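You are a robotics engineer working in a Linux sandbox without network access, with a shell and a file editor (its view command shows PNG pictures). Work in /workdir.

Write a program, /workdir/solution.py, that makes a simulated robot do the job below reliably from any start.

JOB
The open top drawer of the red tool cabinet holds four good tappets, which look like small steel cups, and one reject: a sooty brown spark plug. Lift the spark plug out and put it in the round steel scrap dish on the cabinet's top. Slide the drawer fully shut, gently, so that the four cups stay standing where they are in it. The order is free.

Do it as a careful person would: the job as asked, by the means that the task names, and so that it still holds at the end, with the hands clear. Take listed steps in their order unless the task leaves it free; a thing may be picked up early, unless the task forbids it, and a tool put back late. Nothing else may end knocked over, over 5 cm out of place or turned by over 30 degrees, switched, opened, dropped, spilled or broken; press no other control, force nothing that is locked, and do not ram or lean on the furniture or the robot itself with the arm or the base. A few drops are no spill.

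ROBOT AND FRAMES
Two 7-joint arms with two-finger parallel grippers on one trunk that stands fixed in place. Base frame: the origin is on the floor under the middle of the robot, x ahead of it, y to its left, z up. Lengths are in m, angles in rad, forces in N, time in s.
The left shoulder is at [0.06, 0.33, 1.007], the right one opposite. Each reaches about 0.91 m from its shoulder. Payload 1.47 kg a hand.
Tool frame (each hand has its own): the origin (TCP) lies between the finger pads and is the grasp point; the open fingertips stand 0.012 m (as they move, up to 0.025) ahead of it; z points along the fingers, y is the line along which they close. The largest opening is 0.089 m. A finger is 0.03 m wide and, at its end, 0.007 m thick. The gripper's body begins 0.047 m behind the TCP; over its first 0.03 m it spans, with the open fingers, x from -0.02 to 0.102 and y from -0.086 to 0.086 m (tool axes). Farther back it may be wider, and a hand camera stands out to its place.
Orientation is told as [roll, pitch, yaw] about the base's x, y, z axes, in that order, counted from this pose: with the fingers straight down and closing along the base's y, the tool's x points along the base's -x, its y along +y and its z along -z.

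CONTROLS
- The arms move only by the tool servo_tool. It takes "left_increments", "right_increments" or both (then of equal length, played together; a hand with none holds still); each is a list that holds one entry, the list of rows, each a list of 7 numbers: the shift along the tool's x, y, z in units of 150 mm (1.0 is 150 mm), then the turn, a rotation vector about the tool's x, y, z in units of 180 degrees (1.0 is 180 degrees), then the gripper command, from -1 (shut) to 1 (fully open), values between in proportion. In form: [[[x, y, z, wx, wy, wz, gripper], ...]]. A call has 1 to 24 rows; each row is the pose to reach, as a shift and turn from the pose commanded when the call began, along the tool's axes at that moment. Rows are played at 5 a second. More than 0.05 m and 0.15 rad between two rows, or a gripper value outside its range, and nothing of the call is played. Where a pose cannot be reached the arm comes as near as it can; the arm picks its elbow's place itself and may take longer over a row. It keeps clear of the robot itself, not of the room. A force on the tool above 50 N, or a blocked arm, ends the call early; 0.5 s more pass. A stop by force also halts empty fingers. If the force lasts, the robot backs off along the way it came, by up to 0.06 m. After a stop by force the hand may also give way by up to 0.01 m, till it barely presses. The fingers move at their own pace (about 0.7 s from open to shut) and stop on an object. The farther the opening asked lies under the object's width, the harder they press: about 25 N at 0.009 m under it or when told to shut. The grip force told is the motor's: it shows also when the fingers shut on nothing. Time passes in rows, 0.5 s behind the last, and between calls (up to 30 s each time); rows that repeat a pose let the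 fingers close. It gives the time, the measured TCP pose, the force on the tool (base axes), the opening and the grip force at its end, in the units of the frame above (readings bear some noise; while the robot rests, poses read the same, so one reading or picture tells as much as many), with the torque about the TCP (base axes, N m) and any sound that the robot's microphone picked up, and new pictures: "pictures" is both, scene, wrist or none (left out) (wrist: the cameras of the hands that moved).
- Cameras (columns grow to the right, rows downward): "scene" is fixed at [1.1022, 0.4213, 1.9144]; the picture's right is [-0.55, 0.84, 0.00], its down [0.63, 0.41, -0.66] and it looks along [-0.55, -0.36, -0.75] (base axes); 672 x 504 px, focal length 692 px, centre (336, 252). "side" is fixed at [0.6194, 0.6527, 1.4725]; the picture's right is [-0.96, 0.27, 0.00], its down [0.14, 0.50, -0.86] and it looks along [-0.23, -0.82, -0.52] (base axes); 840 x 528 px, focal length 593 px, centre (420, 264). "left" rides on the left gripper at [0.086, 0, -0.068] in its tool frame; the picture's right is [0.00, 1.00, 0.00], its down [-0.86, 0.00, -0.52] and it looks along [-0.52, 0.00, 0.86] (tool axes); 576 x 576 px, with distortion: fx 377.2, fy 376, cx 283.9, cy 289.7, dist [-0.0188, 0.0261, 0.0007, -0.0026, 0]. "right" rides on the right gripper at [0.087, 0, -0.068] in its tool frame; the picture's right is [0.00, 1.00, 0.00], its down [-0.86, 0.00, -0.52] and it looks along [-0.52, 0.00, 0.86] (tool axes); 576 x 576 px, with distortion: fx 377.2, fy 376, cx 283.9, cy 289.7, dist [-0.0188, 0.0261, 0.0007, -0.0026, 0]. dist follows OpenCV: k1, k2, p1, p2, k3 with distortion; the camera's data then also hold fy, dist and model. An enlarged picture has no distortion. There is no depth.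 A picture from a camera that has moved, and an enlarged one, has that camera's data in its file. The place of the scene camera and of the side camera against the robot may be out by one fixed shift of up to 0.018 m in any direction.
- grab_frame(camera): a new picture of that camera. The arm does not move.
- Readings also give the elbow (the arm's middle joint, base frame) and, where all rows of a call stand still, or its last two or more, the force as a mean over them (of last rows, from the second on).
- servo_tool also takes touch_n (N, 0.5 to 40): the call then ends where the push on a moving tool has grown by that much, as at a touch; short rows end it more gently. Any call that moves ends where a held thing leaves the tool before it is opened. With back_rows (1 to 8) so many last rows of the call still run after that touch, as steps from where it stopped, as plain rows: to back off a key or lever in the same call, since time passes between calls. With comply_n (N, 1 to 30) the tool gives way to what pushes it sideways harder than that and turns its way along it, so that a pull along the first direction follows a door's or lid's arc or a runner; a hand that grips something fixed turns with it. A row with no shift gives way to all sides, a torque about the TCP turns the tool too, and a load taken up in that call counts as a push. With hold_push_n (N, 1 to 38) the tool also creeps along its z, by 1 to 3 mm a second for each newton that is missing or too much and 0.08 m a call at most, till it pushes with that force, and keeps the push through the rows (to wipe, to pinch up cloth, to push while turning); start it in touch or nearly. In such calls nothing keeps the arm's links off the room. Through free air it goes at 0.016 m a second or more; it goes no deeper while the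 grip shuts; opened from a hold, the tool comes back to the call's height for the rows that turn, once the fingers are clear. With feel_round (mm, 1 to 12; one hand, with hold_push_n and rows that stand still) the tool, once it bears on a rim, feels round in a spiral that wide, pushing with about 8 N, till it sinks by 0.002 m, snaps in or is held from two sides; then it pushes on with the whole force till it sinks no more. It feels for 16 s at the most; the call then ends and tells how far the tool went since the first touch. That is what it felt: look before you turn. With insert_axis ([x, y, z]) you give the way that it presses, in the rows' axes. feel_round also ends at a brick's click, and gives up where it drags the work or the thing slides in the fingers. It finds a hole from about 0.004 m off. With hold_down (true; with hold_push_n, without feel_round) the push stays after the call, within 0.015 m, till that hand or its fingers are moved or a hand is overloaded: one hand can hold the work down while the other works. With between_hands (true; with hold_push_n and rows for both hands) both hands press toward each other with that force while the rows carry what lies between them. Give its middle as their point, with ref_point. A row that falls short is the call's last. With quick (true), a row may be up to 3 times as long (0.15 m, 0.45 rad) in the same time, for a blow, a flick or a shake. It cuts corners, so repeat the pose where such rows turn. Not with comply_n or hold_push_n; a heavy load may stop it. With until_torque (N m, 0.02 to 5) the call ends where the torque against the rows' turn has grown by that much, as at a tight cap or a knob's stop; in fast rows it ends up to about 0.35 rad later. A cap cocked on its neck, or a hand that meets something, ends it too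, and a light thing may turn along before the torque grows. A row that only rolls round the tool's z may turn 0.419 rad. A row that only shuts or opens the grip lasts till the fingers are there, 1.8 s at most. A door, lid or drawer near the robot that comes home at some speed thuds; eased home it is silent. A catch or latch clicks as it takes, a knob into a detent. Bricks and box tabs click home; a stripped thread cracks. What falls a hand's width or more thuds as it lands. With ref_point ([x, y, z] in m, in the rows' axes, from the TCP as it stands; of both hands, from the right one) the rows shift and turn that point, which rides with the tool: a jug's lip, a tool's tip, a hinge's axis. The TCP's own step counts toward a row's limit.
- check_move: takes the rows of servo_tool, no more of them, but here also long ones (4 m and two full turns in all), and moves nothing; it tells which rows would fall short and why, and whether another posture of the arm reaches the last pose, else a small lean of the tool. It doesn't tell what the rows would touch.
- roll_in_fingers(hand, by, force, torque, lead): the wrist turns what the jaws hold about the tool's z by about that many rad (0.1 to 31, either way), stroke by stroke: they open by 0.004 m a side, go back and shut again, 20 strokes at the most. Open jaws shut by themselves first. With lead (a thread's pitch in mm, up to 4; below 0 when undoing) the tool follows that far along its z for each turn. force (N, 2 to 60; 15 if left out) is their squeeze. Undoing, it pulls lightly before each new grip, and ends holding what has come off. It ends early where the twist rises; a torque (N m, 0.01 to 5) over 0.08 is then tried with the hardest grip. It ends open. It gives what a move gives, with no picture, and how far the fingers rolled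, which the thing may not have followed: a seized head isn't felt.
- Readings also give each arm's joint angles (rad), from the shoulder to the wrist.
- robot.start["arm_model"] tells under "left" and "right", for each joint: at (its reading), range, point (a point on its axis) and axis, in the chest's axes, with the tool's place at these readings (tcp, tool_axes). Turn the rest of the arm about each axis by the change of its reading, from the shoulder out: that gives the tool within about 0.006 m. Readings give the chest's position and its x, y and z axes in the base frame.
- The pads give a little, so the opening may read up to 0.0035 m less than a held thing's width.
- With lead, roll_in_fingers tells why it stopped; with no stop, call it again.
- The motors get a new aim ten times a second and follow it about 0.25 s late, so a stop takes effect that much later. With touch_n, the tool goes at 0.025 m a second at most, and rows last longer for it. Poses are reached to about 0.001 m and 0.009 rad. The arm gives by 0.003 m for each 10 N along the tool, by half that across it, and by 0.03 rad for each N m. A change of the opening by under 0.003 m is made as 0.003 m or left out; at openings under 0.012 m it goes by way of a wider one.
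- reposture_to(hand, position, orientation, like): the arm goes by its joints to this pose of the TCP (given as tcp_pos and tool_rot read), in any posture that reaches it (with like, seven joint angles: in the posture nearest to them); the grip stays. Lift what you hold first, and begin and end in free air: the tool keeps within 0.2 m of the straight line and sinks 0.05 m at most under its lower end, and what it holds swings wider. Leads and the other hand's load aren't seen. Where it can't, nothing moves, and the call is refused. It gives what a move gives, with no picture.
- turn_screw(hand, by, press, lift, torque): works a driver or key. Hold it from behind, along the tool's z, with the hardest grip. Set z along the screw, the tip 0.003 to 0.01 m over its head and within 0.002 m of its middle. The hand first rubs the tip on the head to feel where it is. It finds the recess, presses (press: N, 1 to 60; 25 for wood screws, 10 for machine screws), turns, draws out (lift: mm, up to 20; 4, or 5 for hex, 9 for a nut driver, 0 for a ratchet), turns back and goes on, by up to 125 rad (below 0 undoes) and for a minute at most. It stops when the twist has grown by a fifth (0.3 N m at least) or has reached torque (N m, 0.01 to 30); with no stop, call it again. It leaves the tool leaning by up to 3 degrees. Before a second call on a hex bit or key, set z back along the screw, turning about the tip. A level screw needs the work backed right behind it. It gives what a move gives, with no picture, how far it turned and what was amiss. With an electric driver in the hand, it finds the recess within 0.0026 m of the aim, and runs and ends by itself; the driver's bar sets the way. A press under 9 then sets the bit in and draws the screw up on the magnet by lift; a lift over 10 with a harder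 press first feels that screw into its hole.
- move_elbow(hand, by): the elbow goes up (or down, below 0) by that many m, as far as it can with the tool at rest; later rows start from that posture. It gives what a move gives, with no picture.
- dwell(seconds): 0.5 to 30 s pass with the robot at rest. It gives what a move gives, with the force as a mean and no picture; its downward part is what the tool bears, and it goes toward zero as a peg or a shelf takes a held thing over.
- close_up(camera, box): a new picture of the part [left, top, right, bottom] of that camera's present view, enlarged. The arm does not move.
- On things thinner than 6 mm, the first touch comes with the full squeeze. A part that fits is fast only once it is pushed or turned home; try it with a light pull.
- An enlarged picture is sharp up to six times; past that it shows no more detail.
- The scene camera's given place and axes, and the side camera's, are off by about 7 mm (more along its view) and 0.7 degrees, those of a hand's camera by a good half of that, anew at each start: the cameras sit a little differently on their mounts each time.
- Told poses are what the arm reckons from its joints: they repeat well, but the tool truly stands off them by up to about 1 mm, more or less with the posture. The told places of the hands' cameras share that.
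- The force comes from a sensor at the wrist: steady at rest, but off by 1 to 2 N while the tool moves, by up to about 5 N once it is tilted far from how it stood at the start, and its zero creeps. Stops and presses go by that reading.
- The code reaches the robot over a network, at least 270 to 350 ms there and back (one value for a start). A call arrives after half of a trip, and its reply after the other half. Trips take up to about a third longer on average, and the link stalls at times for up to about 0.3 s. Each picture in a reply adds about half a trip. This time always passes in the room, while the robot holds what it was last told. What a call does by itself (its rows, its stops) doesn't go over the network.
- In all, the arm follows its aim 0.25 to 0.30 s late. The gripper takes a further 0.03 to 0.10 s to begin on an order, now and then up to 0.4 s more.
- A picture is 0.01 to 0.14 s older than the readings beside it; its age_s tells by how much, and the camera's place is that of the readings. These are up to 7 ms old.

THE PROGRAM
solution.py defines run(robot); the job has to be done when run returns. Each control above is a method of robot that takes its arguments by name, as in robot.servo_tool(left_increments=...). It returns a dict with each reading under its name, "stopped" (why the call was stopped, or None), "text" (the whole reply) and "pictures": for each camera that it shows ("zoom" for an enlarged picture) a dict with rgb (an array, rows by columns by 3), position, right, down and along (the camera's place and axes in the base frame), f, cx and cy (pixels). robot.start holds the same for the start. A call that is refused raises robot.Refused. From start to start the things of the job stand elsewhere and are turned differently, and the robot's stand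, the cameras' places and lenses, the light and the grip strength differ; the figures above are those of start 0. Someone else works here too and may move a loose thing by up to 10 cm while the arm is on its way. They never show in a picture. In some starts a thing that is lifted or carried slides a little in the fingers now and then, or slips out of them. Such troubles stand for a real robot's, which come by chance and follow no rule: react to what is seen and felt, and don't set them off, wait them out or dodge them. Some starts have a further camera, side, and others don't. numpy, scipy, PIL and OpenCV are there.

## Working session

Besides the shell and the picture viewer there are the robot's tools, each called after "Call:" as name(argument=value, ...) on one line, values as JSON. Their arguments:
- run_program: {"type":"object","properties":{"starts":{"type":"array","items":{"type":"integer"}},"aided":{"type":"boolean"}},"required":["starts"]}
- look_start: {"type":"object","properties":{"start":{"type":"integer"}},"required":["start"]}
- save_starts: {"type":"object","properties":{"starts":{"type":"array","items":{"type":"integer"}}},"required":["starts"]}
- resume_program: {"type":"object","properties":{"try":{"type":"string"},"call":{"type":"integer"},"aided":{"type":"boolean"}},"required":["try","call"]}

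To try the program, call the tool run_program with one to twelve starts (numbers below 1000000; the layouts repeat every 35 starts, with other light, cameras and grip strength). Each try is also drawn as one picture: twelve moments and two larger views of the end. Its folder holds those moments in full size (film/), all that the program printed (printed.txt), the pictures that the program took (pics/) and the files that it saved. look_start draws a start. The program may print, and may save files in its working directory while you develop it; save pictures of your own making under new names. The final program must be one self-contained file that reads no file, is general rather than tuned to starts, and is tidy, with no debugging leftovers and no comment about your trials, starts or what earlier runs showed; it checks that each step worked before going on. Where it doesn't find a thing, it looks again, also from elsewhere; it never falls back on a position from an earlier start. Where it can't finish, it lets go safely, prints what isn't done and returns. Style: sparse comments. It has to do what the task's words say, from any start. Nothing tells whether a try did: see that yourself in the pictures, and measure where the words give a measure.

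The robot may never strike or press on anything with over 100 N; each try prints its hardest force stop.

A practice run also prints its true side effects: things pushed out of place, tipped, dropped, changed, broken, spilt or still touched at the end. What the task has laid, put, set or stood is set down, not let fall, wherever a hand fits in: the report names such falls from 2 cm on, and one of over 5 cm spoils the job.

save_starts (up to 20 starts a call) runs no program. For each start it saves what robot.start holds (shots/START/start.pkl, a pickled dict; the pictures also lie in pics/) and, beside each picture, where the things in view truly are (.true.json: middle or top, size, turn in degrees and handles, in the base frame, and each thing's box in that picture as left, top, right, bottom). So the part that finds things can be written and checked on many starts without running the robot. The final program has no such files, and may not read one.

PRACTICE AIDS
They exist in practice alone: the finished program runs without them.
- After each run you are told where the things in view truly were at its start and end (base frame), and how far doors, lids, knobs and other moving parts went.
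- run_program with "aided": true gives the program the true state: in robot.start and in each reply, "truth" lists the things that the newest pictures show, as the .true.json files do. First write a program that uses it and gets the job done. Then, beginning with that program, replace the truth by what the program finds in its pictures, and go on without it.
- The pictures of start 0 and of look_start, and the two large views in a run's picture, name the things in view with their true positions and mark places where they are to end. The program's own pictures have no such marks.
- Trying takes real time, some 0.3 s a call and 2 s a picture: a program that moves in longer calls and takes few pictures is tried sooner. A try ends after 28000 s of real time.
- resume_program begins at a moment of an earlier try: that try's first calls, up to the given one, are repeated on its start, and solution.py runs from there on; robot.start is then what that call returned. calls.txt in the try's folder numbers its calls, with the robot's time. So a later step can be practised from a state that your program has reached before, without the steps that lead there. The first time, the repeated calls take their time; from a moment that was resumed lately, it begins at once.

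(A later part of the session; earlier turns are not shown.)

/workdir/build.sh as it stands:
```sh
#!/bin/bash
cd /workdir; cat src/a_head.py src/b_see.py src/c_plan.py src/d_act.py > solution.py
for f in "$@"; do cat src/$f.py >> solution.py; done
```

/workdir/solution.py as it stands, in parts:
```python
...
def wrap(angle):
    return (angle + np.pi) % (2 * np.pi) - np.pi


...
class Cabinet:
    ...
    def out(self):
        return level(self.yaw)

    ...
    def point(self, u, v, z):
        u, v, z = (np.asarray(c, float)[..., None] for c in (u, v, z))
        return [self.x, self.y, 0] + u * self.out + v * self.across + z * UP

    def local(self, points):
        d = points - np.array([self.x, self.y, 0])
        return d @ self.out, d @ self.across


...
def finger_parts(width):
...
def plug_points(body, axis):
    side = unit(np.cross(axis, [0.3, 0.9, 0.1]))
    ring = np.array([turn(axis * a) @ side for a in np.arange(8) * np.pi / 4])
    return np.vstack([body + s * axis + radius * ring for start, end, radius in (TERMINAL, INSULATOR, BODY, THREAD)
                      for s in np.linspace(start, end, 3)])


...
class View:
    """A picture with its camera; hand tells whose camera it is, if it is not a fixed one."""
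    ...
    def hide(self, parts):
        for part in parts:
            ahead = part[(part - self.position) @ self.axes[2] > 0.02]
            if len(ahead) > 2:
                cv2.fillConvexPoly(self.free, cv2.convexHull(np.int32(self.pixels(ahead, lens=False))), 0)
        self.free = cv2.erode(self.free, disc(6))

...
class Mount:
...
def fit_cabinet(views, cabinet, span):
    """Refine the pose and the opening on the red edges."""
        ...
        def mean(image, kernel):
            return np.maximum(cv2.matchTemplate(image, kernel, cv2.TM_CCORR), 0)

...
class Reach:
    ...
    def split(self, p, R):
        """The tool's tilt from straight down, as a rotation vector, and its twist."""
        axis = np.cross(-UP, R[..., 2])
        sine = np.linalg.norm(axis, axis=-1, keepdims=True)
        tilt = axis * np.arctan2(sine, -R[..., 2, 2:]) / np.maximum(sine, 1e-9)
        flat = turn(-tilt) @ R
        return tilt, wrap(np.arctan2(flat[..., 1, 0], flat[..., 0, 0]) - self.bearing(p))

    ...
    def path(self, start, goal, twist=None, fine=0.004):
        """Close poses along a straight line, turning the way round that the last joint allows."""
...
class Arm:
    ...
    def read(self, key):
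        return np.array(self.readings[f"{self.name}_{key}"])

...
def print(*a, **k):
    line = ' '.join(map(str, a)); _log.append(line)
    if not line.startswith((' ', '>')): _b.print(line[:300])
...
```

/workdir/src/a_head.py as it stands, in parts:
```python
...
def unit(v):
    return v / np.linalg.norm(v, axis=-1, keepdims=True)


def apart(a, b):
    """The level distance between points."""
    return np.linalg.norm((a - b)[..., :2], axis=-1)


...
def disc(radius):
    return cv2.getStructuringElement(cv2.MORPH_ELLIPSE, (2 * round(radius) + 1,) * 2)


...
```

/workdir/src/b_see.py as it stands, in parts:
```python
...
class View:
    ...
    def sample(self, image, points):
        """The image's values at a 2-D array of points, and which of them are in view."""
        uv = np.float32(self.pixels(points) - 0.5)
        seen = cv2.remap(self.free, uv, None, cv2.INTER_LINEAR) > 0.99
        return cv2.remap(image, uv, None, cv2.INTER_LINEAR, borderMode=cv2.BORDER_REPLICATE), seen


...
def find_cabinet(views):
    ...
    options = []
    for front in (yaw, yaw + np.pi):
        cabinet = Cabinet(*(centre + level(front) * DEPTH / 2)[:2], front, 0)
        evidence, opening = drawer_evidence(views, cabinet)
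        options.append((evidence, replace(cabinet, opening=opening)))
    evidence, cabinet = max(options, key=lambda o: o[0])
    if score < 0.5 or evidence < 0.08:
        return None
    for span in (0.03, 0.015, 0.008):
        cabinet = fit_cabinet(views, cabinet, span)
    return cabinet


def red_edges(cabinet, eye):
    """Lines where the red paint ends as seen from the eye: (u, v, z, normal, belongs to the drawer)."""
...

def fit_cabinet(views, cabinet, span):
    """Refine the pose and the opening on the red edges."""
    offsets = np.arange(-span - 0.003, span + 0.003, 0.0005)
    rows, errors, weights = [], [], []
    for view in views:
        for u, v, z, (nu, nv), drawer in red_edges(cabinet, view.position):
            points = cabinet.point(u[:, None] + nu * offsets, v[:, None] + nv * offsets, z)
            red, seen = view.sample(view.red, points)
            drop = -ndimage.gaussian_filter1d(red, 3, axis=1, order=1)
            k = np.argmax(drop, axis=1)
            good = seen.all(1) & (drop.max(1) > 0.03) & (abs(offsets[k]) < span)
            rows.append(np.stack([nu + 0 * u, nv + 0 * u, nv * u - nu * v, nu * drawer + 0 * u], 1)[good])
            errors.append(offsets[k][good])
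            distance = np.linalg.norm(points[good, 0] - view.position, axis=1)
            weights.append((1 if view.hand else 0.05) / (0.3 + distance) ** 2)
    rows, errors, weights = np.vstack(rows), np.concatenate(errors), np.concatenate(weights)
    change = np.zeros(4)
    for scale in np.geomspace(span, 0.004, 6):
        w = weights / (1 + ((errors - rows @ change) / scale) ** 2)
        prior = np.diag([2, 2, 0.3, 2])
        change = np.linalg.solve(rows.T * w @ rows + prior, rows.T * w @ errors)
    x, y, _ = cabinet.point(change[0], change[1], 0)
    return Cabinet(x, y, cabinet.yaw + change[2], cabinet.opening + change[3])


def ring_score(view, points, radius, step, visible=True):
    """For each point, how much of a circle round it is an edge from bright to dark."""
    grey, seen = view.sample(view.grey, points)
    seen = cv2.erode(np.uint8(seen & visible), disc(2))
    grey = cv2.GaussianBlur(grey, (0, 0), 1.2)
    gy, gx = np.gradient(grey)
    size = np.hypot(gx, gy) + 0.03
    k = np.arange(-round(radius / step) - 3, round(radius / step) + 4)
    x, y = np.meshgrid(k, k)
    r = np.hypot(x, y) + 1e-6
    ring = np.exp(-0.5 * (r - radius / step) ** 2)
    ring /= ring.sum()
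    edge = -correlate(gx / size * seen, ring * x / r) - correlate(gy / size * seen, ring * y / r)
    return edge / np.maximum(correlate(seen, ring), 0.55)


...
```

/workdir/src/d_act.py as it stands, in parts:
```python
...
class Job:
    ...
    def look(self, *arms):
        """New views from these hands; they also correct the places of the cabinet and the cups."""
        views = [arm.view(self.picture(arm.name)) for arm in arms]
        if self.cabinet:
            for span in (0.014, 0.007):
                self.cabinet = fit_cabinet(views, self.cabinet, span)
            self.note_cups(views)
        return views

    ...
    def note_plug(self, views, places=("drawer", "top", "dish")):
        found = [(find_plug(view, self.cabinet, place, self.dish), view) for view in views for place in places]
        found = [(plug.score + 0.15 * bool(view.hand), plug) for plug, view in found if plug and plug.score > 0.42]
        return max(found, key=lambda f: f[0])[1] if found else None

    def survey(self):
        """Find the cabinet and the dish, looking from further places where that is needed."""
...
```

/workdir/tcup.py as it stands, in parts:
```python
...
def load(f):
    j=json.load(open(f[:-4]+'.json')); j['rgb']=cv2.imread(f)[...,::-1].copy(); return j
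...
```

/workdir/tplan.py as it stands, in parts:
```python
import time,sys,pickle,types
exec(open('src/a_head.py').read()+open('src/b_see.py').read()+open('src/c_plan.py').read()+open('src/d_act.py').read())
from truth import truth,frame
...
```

```bash
cd /workdir && grep -v "frame\|^  dish\|grasp\|servo" runs/010_start32/log.txt | cut -c1-260 | sed 's/cups .*\]\] ERR/ERR/' | head -n 30; ls runs/010_start32/pics | grep png | tr '\n' ' '; echo; ls runs/010_start7/pics | grep png | tr '\n' ' '; cat mont.py; cat runs/010_start0/pics/165_left.json
```

```text
kind in
  cab 0.6312 0.1349 3.9274 open 0.2220 ERR u -0.0033 v 0.0009 yaw 0.0004 open 0.0020 mount [[-0.001, 0.0007, -0.0025], [-0.001, -0.0007, 0.007]]
opening 0.15182442607778646
> slide
  cab 0.6315 0.1351 3.9234 open 0.2233 ERR u -0.0037 v 0.0009 yaw -0.0036 open 0.0033 mount [[-0.001, 0.0007, -0.0025], [-0.001, -0.0007, 0.007]]
  cab 0.6313 0.1349 3.9226 open 0.1500 ERR u -0.0039 v 0.0009 yaw -0.0044 open 0.0026 mount [[-0.001, 0.0007, -0.003], [-0.001, -0.0007, 0.007]]
> STAGED
  cab 0.6132 0.1203 3.9313 open 0.1390 cups [] ERR u 0.0192 v -0.0015 yaw 0.0043 open -0.0084 mount [[0.0, 0.0003, -0.0035], [0.0003, 0.0, 0.0075]]
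> search_plug
  cab 0.6123 0.1212 3.9243 open 0.1390 cups [] ERR u 0.0193 v -0.0027 yaw -0.0027 open -0.0084 mount [[0.0, 0.0003, -0.003], [0.0003, 0.0, 0.0075]]
  plug None
> peer
  cab 0.6123 0.1212 3.9243 open 0.1390 ERR u 0.0193 v -0.0027 yaw -0.0027 open -0.0084 mount [[-0.0003, 0.0003, -0.0035], [0.0003, 0.0, 0.0075]]
  plug None
> peer
  cab 0.6095 0.1184 3.9221 open 0.1236 ERR u 0.0232 v -0.0026 yaw -0.0049 open -0.0238 mount [[-0.0003, 0.0003, -0.003], [0.0003, 0.0, 0.0075]]
  plug drawer [0.7093 0.0717 0.8475] hd -132.3 sc 0.50 ERR [ 0.0003 -0.0003 -0.0005] true yaw -45.0
> pick
> draw_out
> slide
  cab 0.6094 0.1182 3.9216 open 0.1238 ERR u 0.0234 v -0.0026 yaw -0.0054 open -0.0236 mount [[-0.0003, 0.0003, -0.003], [0.0003, 0.0, 0.0075]]
  cab 0.6114 0.1202 3.9210 open 0.2688 ERR u 0.0214 v -0.0026 yaw -0.0060 open -0.0208 mount [[-0.0003, 0.0003, -0.003], [0.0003, 0.0, 0.0075]]
> search_plug
  cab 0.6114 0.1202 3.9206 open 0.2688 ERR u 0.0213 v -0.0026 yaw -0.0064 open -0.0208 mount [[-0.0003, 0.0003, -0.003], [0.0003, 0.0, 0.0075]]
  plug drawer [ 0.6105 -0.0268  0.8475] hd -135.4 sc 0.81 ERR [ 0.0025  0.0012 -0.0005] true yaw -45.0
> pick
  cab 0.6114 0.1202 3.9206 open 0.2688 ERR u 0.0213 v -0.0026 yaw -0.0064 open -0.0208 mount [[-0.0003, 0.0003, -0.003], [0.0003, 0.0, 0.0075]]
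  plug drawer [ 0.6083 -0.0275  0.8475] hd -135.4 sc 0.87 ERR [ 0.0003  0.0005 -0.0005] true yaw -45.0
  cab 0.6114 0.1202 3.9206 open 0.2688 ERR u 0.0213 v -0.0026 yaw -0.0064 open -0.0208 mount [[-0.0003, 0.0003, -0.003], [0.0003, 0.0, 0.0075]]
  plug drawer [ 0.6098 -0.0261  0.8475] hd -135.4 sc 0.82 ERR [ 0.0018  0.0019 -0.0005] true yaw -45.0
000_left.png 000_right.png 000_scene.png 000_side.png 011_left.png 033_left.png 042_scene.png 043_right.png 044_left.png 045_side.png 046_left.png 047_right.png 048_scene.png 049_side.png 056_left.png 060_left.png 066_left.png 089_left.png 090_left.png 091_right.png 092_scene.png 093_side.png 096_left.png 104_left.png 116_left.png 129_left.png 130_right.png 131_scene.png 132_side.png 140_left.png 162_left.png 
000_left.png 000_right.png 000_scene.png 000_side.png 016_left.png 037_left.png 046_scene.png 047_right.png 048_left.png 049_side.png 050_scene.png 051_side.png 057_right.png 058_left.png 059_right.png 060_scene.png 061_side.png 072_left.png 093_left.png 094_left.png 095_right.png 096_scene.png 097_side.png 109_right.png 115_right.png 123_right.png 130_right.png 141_right.png 153_left.png 154_right.png 155_scene.png 156_side.png 166_left.png 186_left.png 192_left.png 207_left.png import cv2,numpy as np,sys
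def mont(ims,cols,labels=None):
    h=max(i.shape[0] for i in ims); w=max(i.shape[1] for i in ims)
    rows=(len(ims)+cols-1)//cols
    M=np.zeros((rows*h,cols*w,3),np.uint8)
    for k,i in enumerate(ims):
        i=i.copy()
        if labels: cv2.putText(i,str(labels[k]),(4,18),0,0.6,(0,255,255),2)
        M[k//cols*h:k//cols*h+i.shape[0],k%cols*w:k%cols*w+i.shape[1]]=i
    return M
if __name__=='__main__':
    for cam in ['scene','left','right']:
        for b in range(3):
            ids=list(range(b*12,min(35,b*12+12)))
            ims=[cv2.resize(cv2.imread(f'shots/{i}/pics/000_{cam}.png'),None,fx=.72,fy=.72,interpolation=cv2.INTER_AREA) for i in ids]
            cv2.imwrite(f'my/m_{cam}{b}.png',mont(ims,4,ids))
{"position": [0.5804, 0.2094, 1.1122], "right": [0.7096, 0.7046, -0.0033], "down": [0.5293, -0.5299, 0.6626], "along": [0.4652, -0.4719, -0.749], "f": 377.2, "cx": 283.9, "cy": 289.7, "fy": 376.0, "dist": [-0.0188, 0.0261, 0.0007, -0.0026, 0], "model": "radial", "age_s": 0.026}
```

View /workdir/runs/010_start0/pics/165_left.png

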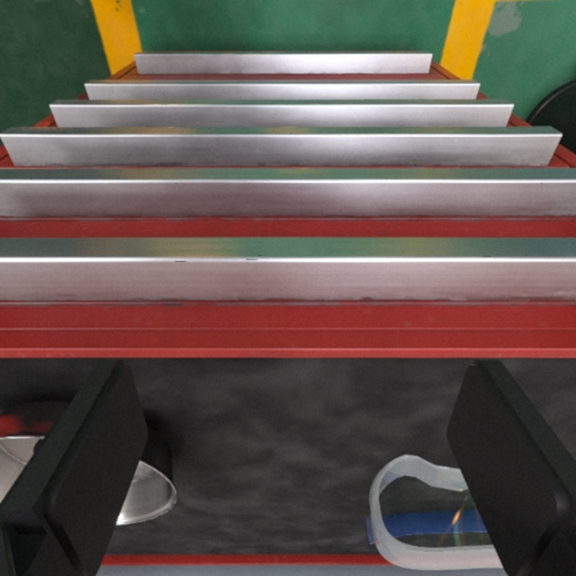

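```bash
cd /workdir && cat > tfit_data.py <<'EOF'
import glob,re,json,pickle,os,numpy as np,cv2
import solution as S
from scipy.spatial.transform import Rotation
data=[]
for d in sorted(glob.glob('runs/0*_start*')):
    if not os.path.exists(d+'/log.txt'): continue
    L=open(d+'/log.txt').read().split('\n')
    if not any('ERR u' in l for l in L): continue
    pics=[p for p in sorted(glob.glob(d+'/pics/*.png')) if not os.path.basename(p).startswith('000')]
    fr=[l for l in L if l.startswith('   frame')]
    if len(fr)!=len(pics): print(d,len(fr),len(pics)); continue
    k=0; cur=[]; w={'l':.0888,'r':.0888}; last=''
    for l in L:
        if l.startswith('>'): last=l[2:].split()[0]
        if l.startswith('   servo'):
            t=l.split(); w[t[1]]=float(re.search(r' w([\d.]+)',l).group(1)); cur=[]
        if l.startswith('   frame'):
            cam=l.split()[1]
            if cam in('left','right'): cur.append((cam,pics[k],w[cam[0]]))
            k+=1
        m=re.match(r'  cab (\S+) (\S+) (\S+) open (\S+) .*ERR u (\S+) v (\S+) yaw (\S+) open (\S+) mount (.*)',l)
        if m:
            x,y,yaw,o,eu,ev,ey,eo=map(float,m.groups()[:8]); mt=eval(m.group(9))
            c=S.Cabinet(x,y,yaw,o); p=c.point(-eu,-ev,0)
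            if cur: data.append(dict(dir=d,step=last,truth=(p[0],p[1],yaw-ey,o-eo),est=(x,y,yaw,o),views=[(cam,f,wd,mt[cam=='right']) for cam,f,wd in cur]))
            cur=[]
print(len(data)); pickle.dump(data,open('my/fitdata.pkl','wb'))
EOF
./build.sh && python tfit_data.py
cat > tfit.py <<'EOF'
import pickle,json,numpy as np,cv2,sys,importlib
from multiprocessing import Pool
import solution as S
data=pickle.load(open('my/fitdata.pkl','rb'))
CR=np.array([[0,1,0],[-0.857,0,-0.515],[-0.515,0,0.857]])
def mkview(cam,f,w,mt):
    j=json.load(open(f[:-4]+'.json')); j['rgb']=cv2.imread(f)[...,::-1]
    v=S.View(j,cam); R=v.axes.T@CR; p=v.position-R@[.0865,0,-.068]
    v.position=v.position+np.array(mt)@v.axes
    parts=S.finger_parts(w)
    if .015<w<.03: parts=parts+[S.plug_points(np.array([0,0,.015]),np.array([1.,0,0])),S.plug_points(np.array([0,0,.015]),np.array([-1.,0,0]))]
    v.hide([p+q@R.T for q in parts]); return v
def err(c,t):
    u,v=t.local(np.array([c.x,c.y,0])); return np.array([u,v,S.wrap(c.yaw-t.yaw),u+c.opening-t.opening])
def one(k):
    d=data[k]; t=S.Cabinet(*d['truth']); views=[mkview(*v) for v in d['views']]; out=[]
    for du,dp in ((0,0),(.02,-.006),(-.02,.006),(.01,.02),(-.01,-.02)):
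        p=t.point(du,0,0); c=S.Cabinet(p[0],p[1],t.yaw,max(0,t.opening-du+dp))
        if hasattr(S,'refit'): c=S.refit(views,c)
        else:
            for span in (.014,.007): c=S.fit_cabinet(views,c,span)
        out.append(err(c,t))
    return out
if __name__=='__main__':
    cv2.setNumThreads(1)
    with Pool(8) as P: E=np.array(P.map(one,range(len(data))))*1000
    pickle.dump(E,open('my/fitE.pkl','wb'))
    kind=np.array([d['step']+('_shut' if d['truth'][3]<.01 else '') for d in data])
    np.set_printoptions(precision=1,suppress=True,linewidth=200)
    for kd in sorted(set(kind)):
        e=E[kind==kd]; print('%-14s n%3d'%(kd,len(e)),'rms0',np.sqrt((e[:,0]**2).mean(0)),'max0',abs(e[:,0]).max(0),'max u',abs(e[:,1:,0]).max(0),'max panel',abs(e[:,1:,3]).max(0))
    e=E[kind=='slide_shut']; print('opening when shut',np.percentile(e[...,3]-e[...,0],[0,5,50,95,100],axis=0))
EOF
nproc; time python tfit.py
```

```text
171
2
STAGED         n  7 rms0 [3.6 4.8 6.7 2.1] max0 [7.  8.6 9.3 4.4] max u [24.3 22.8 10.  10. ] max panel [ 6.  17.8 20.  20. ]
deliver        n 15 rms0 [6.9 2.4 5.7 7. ] max0 [13.7  4.7 10.6 13.7] max u [20.  20.8 10.  13.9] max panel [14.5 21.5 20.  23.9]
peer           n  3 rms0 [3.3 2.6 5.1 3.1] max0 [4.7 3.6 6.9 4.7] max u [28.9 23.3 10.   5.3] max panel [ 6.  13.8 20.  15.3]
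pick           n 32 rms0 [0.8 0.4 4.1 1.1] max0 [ 2.1  2.4 13.9  4.1] max u [25.3 25.1 10.  10. ] max panel [16.6 14.9 20.  20. ]
search_dish    n  1 rms0 [0.6 0.  2.6 0.6] max0 [0.6 0.  2.6 0.6] max u [16.7 20.   0.8  0.5] max panel [ 8.3  6.  10.8  8.3]
search_plug    n 51 rms0 [3.9 4.  5.7 4.1] max0 [10.5 12.2 17.9 16. ] max u [26.7 24.7 17.5 12.7] max panel [14.1 18.4 20.  22.7]
slide          n 39 rms0 [5.7 0.  4.8 1.7] max0 [15.4  0.  12.1  4.8] max u [24.4 23.6 17.1 10.8] max panel [ 4.7  4.8 21.6 20. ]
slide_shut     n 23 rms0 [2.1 0.  4.6 1.8] max0 [3.5 0.  9.2 3.3] max u [27.4 22.7  9.9 14.5] max panel [27.4  3.3 19.9  3.3]
opening when shut [[-1.   0.   3.3  4.3 -0.8]
 [-0.4  0.   7.1  4.5  0. ]
 [ 0.9  0.  15.5 10.   1.4]
 [ 2.4  0.  24.  10.   8.7]
 [ 3.   0.  24.4 10.  12.5]]
real	0m6.862s
user	0m11.229s
sys	0m0.335s
```

```bash
cd /workdir && python - <<'EOF'
import re
s=open('src/b_see.py').read()
a=s.index('def fit_cabinet'); b=s.index('def ring_score')
new='''def fit_cabinet(views, cabinet, span):
    """Refine the pose and the opening on the red edges, trusting far and slanting sights less."""
    offsets = np.arange(-span - 0.003, span + 0.003, 0.0005)
    rows, errors, doubts = [], [], []
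    for view in views:
        for u, v, z, (nu, nv), drawer in red_edges(cabinet, view.position):
            points = cabinet.point(u[:, None] + nu * offsets, v[:, None] + nv * offsets, z)
            red, seen = view.sample(view.red, points)
            drop = -ndimage.gaussian_filter1d(red, 3, axis=1, order=1) * (cv2.erode(np.uint8(seen), disc(4)) > 0)
            k = np.argmax(drop, axis=1)
            good = seen[:, len(offsets) // 2] & (drop.max(1) > 0.03) & (abs(offsets[k]) < span)
            rows.append(np.stack([nu + 0 * u, nv + 0 * u, nv * u - nu * v, nu * drawer + 0 * u], 1)[good])
            errors.append(offsets[k][good])
            ray = view.position - cabinet.point(u, v, z)[good]
            slant = np.hypot(1, ray @ (nu * cabinet.out + nv * cabinet.across) / ray[:, 2])
            doubts.append(slant * np.hypot(0.002, 0.006 * slant * ray[:, 2]) * (1 if view.hand else 2.5))
    rows, errors, doubts = np.vstack(rows), np.concatenate(errors), np.concatenate(doubts)
    change = np.zeros(4)
    # The drawer's front is a measure of its own, so the prior holds it in place, not the opening.
    held = np.array([[1, 0, 0, 0], [0, 1, 0, 0], [0, 0, 0.5, 0], [1, 0, 0, 1]]) / PRIOR
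    for scale in np.geomspace(span, 0.003, 6):
        w = 1 / (doubts ** 2 + (0.003 * (errors - rows @ change) / np.maximum(scale, doubts)) ** 2) / 25
        change = np.linalg.solve(rows.T * w @ rows + held.T @ held, rows.T * w @ errors)
    x, y, _ = cabinet.point(change[0], change[1], 0)
    return Cabinet(x, y, cabinet.yaw + change[2], cabinet.opening + change[3])


PRIOR = 0.006
def refit(views, cabinet):
    for span in (0.028, 0.01):
        cabinet = fit_cabinet(views, cabinet, span)
    return cabinet


'''
open('src/b_see.py','w').write(s[:a]+new+s[b:])
EOF
./build.sh && python tfit.py
```

```text
STAGED         n  7 rms0 [2.2 3.2 3.4 1.8] max0 [3.2 6.1 5.1 4. ] max u [20. 20. 10. 10.] max panel [ 6.  6. 20. 20.]
deliver        n 15 rms0 [4.  1.9 2.  0.1] max0 [10.5  4.9  5.8  0.2] max u [20.  20.  10.  11.8] max panel [ 6.1  6.  20.  20. ]
peer           n  3 rms0 [3.1 2.1 1.8 0.4] max0 [4.2 3.6 2.7 0.6] max u [18.4  8.8  2.9  6.3] max panel [ 6.  6. 20. 20.]
pick           n 32 rms0 [0.5 0.  0.4 0.7] max0 [1.4 0.  1.4 3.4] max u [20. 20. 10. 10.] max panel [ 7.5  6.  20.  20. ]
search_dish    n  1 rms0 [0.1 0.  0.3 0. ] max0 [0.1 0.  0.3 0. ] max u [19.4 19.2  7.   6.2] max panel [ 6.  6. 20. 20.]
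search_plug    n 51 rms0 [2.7 2.8 2.5 2.6] max0 [ 8.1  6.9  7.2 11.8] max u [20. 20. 10. 10.] max panel [12.2 10.  20.  20. ]
slide          n 39 rms0 [2.3 0.  1.2 1.6] max0 [5.  0.  3.  4.6] max u [20.  20.  12.9 10.3] max panel [ 4.3  4.8 14.5  2.6]
slide_shut     n 23 rms0 [2.4 0.  0.7 1.5] max0 [3.8 0.  1.5 2.7] max u [22.1 19.3 11.   9.2] max panel [10.9  3.4 10.9  4.2]
opening when shut [[ -1.4 -16.   12.4  -5.   -0.4]
 [ -1.1 -15.7  13.9  -4.9   1.5]
 [  1.2  -9.1  17.3   2.3   5.3]
 [  2.3  -7.7  22.1   9.3   8.4]
 [  2.4  -3.2  22.1  10.6   8.5]]
```

```bash
cd /workdir && python - <<'EOF'
s=open('src/b_see.py').read()
a=s.index('def fit_cabinet'); b=s.index('def ring_score')
new='''def edge_offsets(views, cabinet, span):
    """How far the red edges are seen from where they should be: rows of (effects of the unknowns, offset, doubt, share)."""
    offsets = np.arange(-span - 0.003, span + 0.003, 0.0005)
    found = []
    for view in views:
        for u, v, z, (nu, nv), drawer in red_edges(cabinet, view.position):
            red, seen = view.sample(view.red, cabinet.point(u[:, None] + nu * offsets, v[:, None] + nv * offsets, z))
            drop = -ndimage.gaussian_filter1d(red, 3, axis=1, order=1) * ndimage.minimum_filter1d(seen, 11, axis=1)
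            offset = offsets[np.argmax(drop, axis=1)]
            good = (drop.max(1) > 0.03) & (abs(offset) < span)
            ray = view.position - cabinet.point(u, v, z)
            slant = np.hypot(1, ray @ (nu * cabinet.out + nv * cabinet.across) / ray[:, 2])
            doubt = slant * np.hypot(0.002, 0.006 * slant * ray[:, 2]) * (1 if view.hand else 2.5)
            columns = np.broadcast_arrays(nu, nv, nv * u - nu * v, nu * drawer, offset, doubt, 1 / max(good.sum(), 8))
            found.append(np.stack(columns, 1)[good])
    return np.vstack(found)


def fit_cabinet(views, cabinet):
    """Refine the pose and the opening on the red edges, trusting far and slanting sights less."""
    held = np.array([[1, 0, 0, 0], [0, 1, 0, 0], [0, 0, 0.5, 0], [1, 0, 0, 1]]) / PRIOR
    for span in SPANS:
        found = edge_offsets(views, cabinet, span)
        effects, (offsets, doubts, shares) = found[:, :4], found[:, 4:].T
        change = np.zeros(4)
        for scale in np.geomspace(span, 0.002, 6):
            weights = shares / doubts ** 2 / (1 + ((offsets - effects @ change) / np.hypot(scale, doubts)) ** 2)
            change = np.linalg.solve(effects.T * weights @ effects + held.T @ held, effects.T * weights @ offsets)
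        x, y, _ = cabinet.point(change[0], change[1], 0)
        cabinet = Cabinet(x, y, cabinet.yaw + change[2], cabinet.opening + change[3])
    return cabinet


PRIOR, SPANS = 0.008, (0.028, 0.01)
refit = fit_cabinet


'''
open('src/b_see.py','w').write(s[:a]+new+s[b:])
EOF
./build.sh && python tfit.py
```

```text
STAGED         n  7 rms0 [2.7 4.4 4.1 1.9] max0 [4.7 7.8 5.9 4.4] max u [20. 20. 10. 10.] max panel [ 6.  6. 20. 20.]
deliver        n 15 rms0 [5.5 2.4 2.1 1.2] max0 [11.4  5.   5.1  4.4] max u [20.  20.  10.7 11.9] max panel [ 7.9  6.  20.  23. ]
peer           n  3 rms0 [2.9 3.5 4.  0.4] max0 [4.1 4.5 5.4 0.6] max u [2.7 5.2 3.3 4.6] max panel [ 6.  6. 20. 20.]
pick           n 32 rms0 [0.7 0.8 1.1 0.8] max0 [1.7 3.3 3.5 4. ] max u [20. 20. 10. 10.] max panel [ 8.3  6.  20.  20. ]
search_dish    n  1 rms0 [1.3 0.  0.1 3.7] max0 [1.3 0.  0.1 3.7] max u [2.  0.6 1.6 0.8] max panel [ 6.8  3.9 18.9 15.3]
search_plug    n 51 rms0 [3.3 3.2 3.  3. ] max0 [ 8.4  8.   7.8 14. ] max u [20. 20. 10. 10.] max panel [13.3 14.  20.  20. ]
slide          n 39 rms0 [3.  0.1 2.2 1.6] max0 [7.3 0.5 4.2 4.7] max u [20.  20.  13.6 10.4] max panel [4.5 4.8 5.  4. ]
slide_shut     n 23 rms0 [2.  0.  1.9 1.6] max0 [3.4 0.  3.5 2.9] max u [ 5.3 14.5  4.2  3.2] max panel [4.4 3.5 4.4 3.6]
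opening when shut [[-0.9 -1.2  2.   0.1 -1.3]
 [-0.6 -0.9  2.8  0.5 -0.9]
 [ 1.   0.7  4.8  2.   0.8]
 [ 1.6  1.2 16.1  2.4  1.7]
 [ 1.7  1.5 17.   2.6  1.9]]
```

```bash
cd /workdir && cat > tfit2.py <<'EOF'
from tfit import *
import collections
R=collections.defaultdict(list)
for d in data:
    t=S.Cabinet(*d['truth'])
    for vv in d['views']:
        view=mkview(*vv); orig=S.red_edges
        for line in list(orig(t,view.position)):
            S.red_edges=lambda *a:[line]
            f=S.edge_offsets([view],t,.028)
            S.red_edges=orig
            u,v,z,n,dr=line
            if len(f)>=4:
                key=('drawer' if dr else 'u%.3f'%u[0] if n[0] else 'v%.3f'%abs(v[0]), z, 'face%+d'%(n[0] if n[0] else n[1]*np.sign(v[0])))
                R[key].append((np.median(f[:,4]),np.median(f[:,5]),len(f),np.std(f[:,4]),d['step'],vv[1]))
for k,r in sorted(R.items()):
    a=np.array([x[:4] for x in r]); z=a[:,0]/a[:,1]
    print(k,len(a),'mean %.1f sd %.1f doubt %.1f  z mean %.2f sd %.2f'%(a[:,0].mean()*1e3,a[:,0].std()*1e3,np.median(a[:,1])*1e3,z.mean(),z.std()))
    for x in sorted(r,key=lambda x:-abs(x[0]/x[1]))[:3]:
        if abs(x[0]/x[1])>2.5: print('      %.1f %.1f n%d sd%.1f'%(x[0]*1e3,x[1]*1e3,x[2],x[3]*1e3),x[4:])
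EOF
python tfit2.py
```

```text
('drawer', 0.928, 'face+1') 108 mean -0.7 sd 4.0 doubt 3.5  z mean -0.15 sd 0.80
      -14.0 3.2 n25 sd0.6 ('search_plug', 'runs/009_start13/pics/002_right.png')
      -13.5 4.3 n25 sd6.4 ('pick', 'runs/010_start7/pics/115_right.png')
      -25.0 9.1 n5 sd0.6 ('deliver', 'runs/010_start0/pics/117_right.png')
('drawer', 0.93, 'face-1') 68 mean -1.2 sd 2.6 doubt 3.7  z mean -0.34 sd 0.57
('u-0.007', 0.96, 'face-1') 14 mean 2.3 sd 1.5 doubt 3.3  z mean 0.71 sd 0.52
('u-0.007', 0.97, 'face-1') 117 mean 0.6 sd 5.0 doubt 5.1  z mean 0.17 sd 0.64
('u-0.443', 0.96, 'face+1') 64 mean -5.9 sd 8.9 doubt 10.5  z mean -0.62 sd 0.69
('u-0.450', 0.97, 'face-1') 58 mean 8.8 sd 9.8 doubt 11.1  z mean 0.93 sd 0.82
      14.0 5.1 n28 sd1.5 ('deliver', 'runs/010_start9/pics/087_right.png')
      7.0 2.7 n13 sd0.4 ('search_plug', 'runs/010_start9/pics/106_right.png')
('u0.000', 0.97, 'face+1') 11 mean 0.7 sd 2.5 doubt 3.7  z mean 0.11 sd 0.58
('v0.328', 0.96, 'face-1') 57 mean -1.7 sd 4.7 doubt 5.0  z mean -0.31 sd 0.72
('v0.328', 0.97, 'face-1') 10 mean -2.5 sd 1.3 doubt 3.1  z mean -0.80 sd 0.41
('v0.335', 0.97, 'face+1') 51 mean 3.2 sd 5.0 doubt 5.1  z mean 0.71 sd 0.84
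```

```bash
cd /workdir && cat > tfit2.py <<'EOF'
from tfit import *
import collections
R=collections.defaultdict(list)
for d in data:
    t=S.Cabinet(*d['truth'])
    for vv in d['views']:
        view=mkview(*vv); orig=S.red_edges
        for line in list(orig(t,view.position)):
            S.red_edges=lambda *a:[line]
            f=S.edge_offsets([view],t,.028)
            S.red_edges=orig
            u,v,z,n,dr=line
            if len(f)>=4:
                key=('drawer' if dr else 'u%.3f'%u[0] if n[0] else 'v%.3f'%abs(v[0]), z, 'face%+d'%(n[0] if n[0] else n[1]*np.sign(v[0])))
                ray=view.position-t.point(u[0],v[0],z); sl=-(ray@(n[0]*t.out+n[1]*t.across))/ray[2]
                R[key].append((np.median(f[:,4]),np.median(f[:,5]),sl))
for k,r in sorted(R.items()):
    a=np.array(r); A=np.stack([1+0*a[:,2],a[:,2]],1); w=1/a[:,1]**2; x=np.zeros(2)
    for _ in range(5):
        ww=w/(1+((a[:,0]-A@x)/a[:,1]/1.5)**2); H=A.T*ww@A; x=np.linalg.solve(H,A.T*ww@a[:,0])
    print(k,len(a),'offset %.1f dz %.1f'%tuple(x*1e3),'+-',np.round(np.sqrt(np.diag(np.linalg.inv(H)))*1e3,1),'slopes',np.round(np.percentile(a[:,2],[0,50,100]),1))
EOF
python tfit2.py; python - <<'EOF'
import json
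t=json.load(open('/workdir/shots/0/pics/000_scene.true.json'))
t=t['things'] if isinstance(t,dict) else t
for x in t: print({k:v for k,v in x.items() if k!='box'})
EOF
```

```text
('drawer', 0.928, 'face+1') 108 offset -0.9 dz -1.3 +- [0.4 0.6] slopes [-1.3 -0.7  2.5]
('drawer', 0.93, 'face-1') 68 offset -0.8 dz -0.4 +- [0.7 1.1] slopes [0.1 0.6 1.4]
('u-0.007', 0.96, 'face-1') 14 offset 2.2 dz -0.1 +- [1.1 1.5] slopes [-2.2 -1.  -0. ]
('u-0.007', 0.97, 'face-1') 117 offset 1.9 dz -0.7 +- [0.8 0.6] slopes [0.  1.3 3.8]
('u-0.443', 0.96, 'face+1') 64 offset -4.5 dz 0.9 +- [2.3 1.2] slopes [-4.3 -2.5 -0.5]
('u-0.450', 0.97, 'face-1') 58 offset 7.7 dz 0.9 +- [2.6 1.3] slopes [0.6 2.6 4.6]
('u0.000', 0.97, 'face+1') 11 offset 0.4 dz 0.1 +- [1.7 1.8] slopes [0.1 1.2 2.4]
('v0.328', 0.96, 'face-1') 57 offset -0.1 dz 1.8 +- [1.3 1.3] slopes [-3.7 -1.1 -0.1]
('v0.328', 0.97, 'face-1') 10 offset -2.1 dz -1.5 +- [1.8 5.7] slopes [0.  0.3 0.6]
('v0.335', 0.97, 'face+1') 51 offset 3.6 dz 0.2 +- [1.5 1.5] slopes [0.1 1.1 4. ]
{'name': 'sooty spark plug', 'centre': [0.587, 0.05, 0.848], 'size': [0.024, 0.021, 0.081], 'yaw': -135.0, 'tilt': 90, 'foot_top_z': [0.832, 0.863]}
{'name': 'steel parts dish', 'centre': [0.675, -0.107, 0.981], 'size': [0.15, 0.146, 0.042], 'yaw': -152.0, 'tilt': 0, 'foot_top_z': [0.96, 1.002]}
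{'name': 'top tool cabinet drawer', 'centre': [0.633, 0.145, 0.863], 'handles': [[0.52, 0.257, 0.912]], 'moves': 'slides', 'axis': [-0.71, 0.71, 0.0], 'now': 0.22, 'shut_open': [0.0, 0.375]}
```

```bash
cd /workdir && sed -i 's/^DEPTH, HALF_WIDTH, RIM_WIDTH = .*/DEPTH, HALF_WIDTH, RIM_WIDTH = 0.457, 0.338, 0.009/' src/a_head.py && python - <<'EOF'
s=open('src/b_see.py').read()
s=s.replace('''    for span in (0.03, 0.015, 0.008):
        cabinet = fit_cabinet(views, cabinet, span)
    return cabinet
''','''    return fit_cabinet(views, fit_cabinet(views, cabinet))
''')
open('src/b_see.py','w').write(s)
s=open('src/d_act.py').read()
s=s.replace('''            for span in (0.014, 0.007):
                self.cabinet = fit_cabinet(views, self.cabinet, span)
''','''            self.cabinet = fit_cabinet(views, self.cabinet)
''')
open('src/d_act.py','w').write(s)
EOF
./build.sh && python tfit.py; cat tplan.py | head -30
cat > tsurvey.py <<'EOF'
import pickle,json,sys,numpy as np,cv2
from multiprocessing import Pool
import solution as S
from tplan import true_cab
class R:
    def __init__(s,st): s.start=st
def truth(i):
    T={}
    for c in ('scene','side','left','right'):
        try: t=json.load(open(f'shots/{i}/pics/000_{c}.true.json'))
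        except FileNotFoundError: continue
        for x in (t['things'] if isinstance(t,dict) else t): T[x['name']]=x
    return T
def one(a):
    i,noside=a
    st=pickle.load(open(f'shots/{i}/start.pkl','rb'))
    if noside: st['pictures'].pop('side',None)
    T=truth(i); d=T['top tool cabinet drawer']; ax=S.unit(np.array(d['axis'])); o=np.array(d['handles'][0])-ax*(d['now']+.032)
    job=S.Job(R(st)); job.search_dish=lambda *a: setattr(job,'miss',1)
    try: job.survey()
    except Exception as e: return i,None,repr(e)
    c=job.cabinet; u,v=c.local(o)
    views=[a.view(st['pictures'][a.name]) for a in job.arms]+[S.View(st['pictures'][n]) for n in job.fixed]
    pl=job.note_plug(views)
    return i,[-u,-v,S.wrap(c.yaw-np.arctan2(ax[1],ax[0])),-u+c.opening-d['now'],np.nan if hasattr(job,'miss') else S.apart(job.dish,np.array(T['steel parts dish']['centre'])), S.apart(pl.middle,np.array(T['sooty spark plug']['centre'])) if pl else np.nan],(pl and (pl.place,round(float(pl.score),2)),len(job.cups))
if __name__=='__main__':
    cv2.setNumThreads(1); np.set_printoptions(precision=1,suppress=True,linewidth=200)
    ids=list(map(int,sys.argv[2:])) or range(35)
    with Pool(2) as P: r=P.map(one,[(i,int(sys.argv[1])) for i in ids])
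    E=np.array([x[1] for x in r if x[1]])*1e3
    print('rms',np.sqrt(np.nanmean(E**2,0)),'max',np.nanmax(abs(E),0))
    for i,e,x in r:
        if e is None or np.isnan(e).any() or abs(np.array(e)).max()>.012 or x[0][0]!='drawer': print(i,e and np.array(e)*1e3,x)
EOF
time python tsurvey.py 0; python tsurvey.py 1
```

```text
STAGED         n  7 rms0 [2.2 3.7 3.6 1.9] max0 [4.3 6.  5.4 4.4] max u [20. 20. 10. 10.] max panel [ 6.  6. 20. 20.]
deliver        n 15 rms0 [2.7 1.1 2.3 1.2] max0 [5.8 3.  6.  4.4] max u [20. 20. 10. 10.] max panel [ 7.9  6.  20.  22.9]
peer           n  3 rms0 [1.2 2.3 3.8 0.4] max0 [2.  3.5 4.8 0.6] max u [1.3 2.7 1.6 2.3] max panel [ 6.  6. 20. 20.]
pick           n 32 rms0 [0.9 0.8 1.1 0.8] max0 [2.9 3.2 2.7 4. ] max u [20. 20. 10. 10.] max panel [ 8.3  6.  20.  20. ]
search_dish    n  1 rms0 [2.3 0.  0.7 3.7] max0 [2.3 0.  0.7 3.7] max u [2.9 1.7 2.5 1.9] max panel [ 6.8  3.9 18.9 15.3]
search_plug    n 51 rms0 [2.1 2.5 3.1 3. ] max0 [ 7.7  6.6  8.9 13.8] max u [20. 20. 10. 10.] max panel [13.5 13.8 20.  20. ]
slide          n 39 rms0 [3.  0.1 2.2 1.6] max0 [8.5 0.8 4.3 4.7] max u [20.  20.  14.6 10. ] max panel [4.5 4.8 5.  4. ]
slide_shut     n 23 rms0 [2.4 0.  2.1 1.6] max0 [5.4 0.  3.7 2.9] max u [ 6.7 13.5  5.9  4.1] max panel [4.4 3.5 4.4 3.6]
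opening when shut [[-2.8 -2.6  0.2 -1.5 -3. ]
 [-2.6 -2.3  1.7 -1.4 -2.9]
 [-0.9 -0.9  9.3 -0.1 -1.2]
 [-0.4 -0.2 16.6  0.5 -0.4]
 [ 0.  -0.  16.7  0.8  0.4]]
import time,sys,pickle,types
exec(open('src/a_head.py').read()+open('src/b_see.py').read()+open('src/c_plan.py').read()+open('src/d_act.py').read())
from truth import truth,frame
def true_cab(th):
    h,a,b=frame(th); d=th['top tool cabinet drawer'][0]['now']
    o=h-a*(d+.032)
    return Cabinet(o[0],o[1],np.arctan2(a[1],a[0]),d)
def desc(arm,q):
    tilt,tw=arm.reach.split(q.p,q.R)
    return 'tilt %2.0f tw %5.2f sl %.3f'%(np.degrees(np.linalg.norm(tilt)),tw,arm.reach.slack(q.p,q.R))
if __name__=='__main__':
  for i in map(int,sys.argv[1:]) if sys.argv[1:] else range(35):
    s=pickle.load(open(f'shots/{i}/start.pkl','rb')); th=truth(i); T=true_cab(th)
    t=time.time(); job=Job(types.SimpleNamespace(start=s)); job.survey(); t1=time.time()-t
    job.cabinet=T; job.dish=np.append(th['steel parts dish'][0]['centre'][:2],DISH_Z)
    plug=Plug(np.array(th['sooty spark plug'][0]['centre'])-PLUG_MIDDLE*T.out,T.out,'drawer',1)
    arm,g=job.choose_grasp(plug,job.arms); t2=time.time()-t
    ter=job.terrain()
    if g is None: print(i,'NONE'); continue
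    r=plan_release(arm,ter,g,job.dish_spots(arm),DISH_FLOOR_Z)
    cu=T.local(job.clutter)
    line='%2d %s cups %d clut %s G %.1f %s w%.3f body %s'%(i,arm.name[0],len(job.cups),np.round([cu[0].min(),cu[0].max(),cu[1].min(),cu[1].max()],2) if len(cu[0]) else '-',g.cost,desc(arm,g.pose),g.width,np.round(g.body,3))
    if r: line+=' R %.1f %s fall %.3f slope %.2f'%(r[0],desc(arm,r[1]),(r[1].p+r[1].R@(g.body+PLUG_MIDDLE*g.axis))[2]-DISH_FLOOR_Z-PLUG_R,(r[1].R@g.axis)[2])
    for a in job.arms:
        p=plan_stroke(a,ter,job.terrain(0)); line+=' %s'%(p and '%.1f'%p[0])
    print(line,'%.1f %.1f'%(t1,t2))
rms [2.4 2.5 8.1 1.8 6.1 4.4] max [ 5.7  5.6 23.7  4.2 17.7 12.9]
3 [ 4.7  4.1  9.   1.1  6.7 12.9] (('drawer', 0.8), 4)
7 [ 1.6  1.5 23.3  1.9  4.1  9.3] (('drawer', 0.73), 4)
10 [-2.3 -0.4 -1.8 -1.8 14.2  3.5] (('drawer', 0.81), 3)
17 [ -0.1   3.  -20.5  -2.4   7.1   5.2] (('drawer', 0.73), 4)
18 [ 4.5  5.1 23.7  2.1  3.7  5.1] (('drawer', 0.77), 4)
21 [-0.6 -3.1  0.1 -1.1 17.7  4. ] (('drawer', 0.79), 4)
rms [2.3 2.6 6.9 1.8 6.  4.5] max [ 5.5  5.9 23.7  4.3 17.5 12.9]
3 [ 4.5  5.7  6.2  1.1  7.  12.9] (('drawer', 0.8), 4)
7 [ 1.6  1.8 19.3  2.6  4.   9.7] (('drawer', 0.74), 4)
10 [-2.4 -0.8 -1.  -1.9 14.8  3.8] (('drawer', 0.81), 3)
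18 [ 3.4  5.2 23.7  2.   4.3  5.7] (('drawer', 0.76), 4)
21 [-0.9 -3.2  0.  -1.1 17.5  4.3] (('drawer', 0.79), 4)
real	0m55.816s
user	1m36.948s
sys	0m3.290s
```

```bash
cd /workdir && cat > t5.py <<'EOF'
from tfit import *
E=pickle.load(open('my/fitE.pkl','rb')); np.set_printoptions(precision=4,suppress=True,linewidth=200)
ks=[k for k,d in enumerate(data) if d['truth'][3]<.01 and d['step']=='slide']
k=max(ks,key=lambda k:abs(E[k,2,0])); d=data[k]; print(d)
t=S.Cabinet(*d['truth']); views=[mkview(*v) for v in d['views']]
p=t.point(-.02,0,0); c=S.Cabinet(p[0],p[1],t.yaw,.026)
print(c.local(views[0].position)); f=S.edge_offsets(views,c,.028); print(f[::3])
EOF
python t5.py
```

```text
{'dir': 'runs/010_start7', 'step': 'slide', 'truth': (np.float64(0.7336057526448607), np.float64(0.04339576141317146), 2.3562000000000003, 0.0), 'est': (0.7278, 0.0426, 2.3471, -0.0002), 'views': [('left', 'runs/010_start7/pics/192_left.png', 0.0888, [-0.0033, 0.006, -0.003])]}
(np.float64(0.19977762675759855), np.float64(0.008564670531503957))
[[-1.      0.     -0.16    0.     -0.0245  0.0044  0.0417]
 [-1.      0.     -0.08    0.     -0.025   0.0044  0.0417]
 [-1.      0.     -0.05    0.     -0.025   0.0044  0.0417]
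 [-1.      0.     -0.02    0.     -0.0255  0.0044  0.0417]
 [-1.      0.      0.01    0.     -0.0255  0.0044  0.0417]
 [-1.      0.      0.04    0.     -0.026   0.0044  0.0417]
 [-1.      0.      0.07    0.     -0.026   0.0044  0.0417]
 [-1.      0.      0.15    0.     -0.0265  0.0044  0.0417]
 [ 1.      0.      0.16    0.      0.009   0.0194  0.125 ]
 [ 1.      0.      0.18    1.     -0.002   0.0034  0.025 ]
 [ 1.      0.      0.15    1.     -0.007   0.0034  0.025 ]
 [ 1.      0.      0.12    1.     -0.0075  0.0034  0.025 ]
 [ 1.      0.      0.09    1.     -0.002   0.0034  0.025 ]
 [ 1.      0.      0.06    1.     -0.001   0.0034  0.025 ]
 [ 1.      0.      0.03    1.     -0.0065  0.0034  0.025 ]
 [ 1.      0.     -0.      1.     -0.001   0.0034  0.025 ]
 [ 1.      0.     -0.03    1.     -0.001   0.0034  0.025 ]
 [ 1.      0.     -0.06    1.     -0.001   0.0034  0.025 ]
 [ 1.      0.     -0.09    1.     -0.006   0.0034  0.025 ]
 [ 1.      0.     -0.12    1.     -0.0015  0.0034  0.025 ]
 [ 1.      0.     -0.15    1.     -0.006   0.0034  0.025 ]
 [ 1.      0.     -0.18    1.     -0.0005  0.0034  0.025 ]]
```

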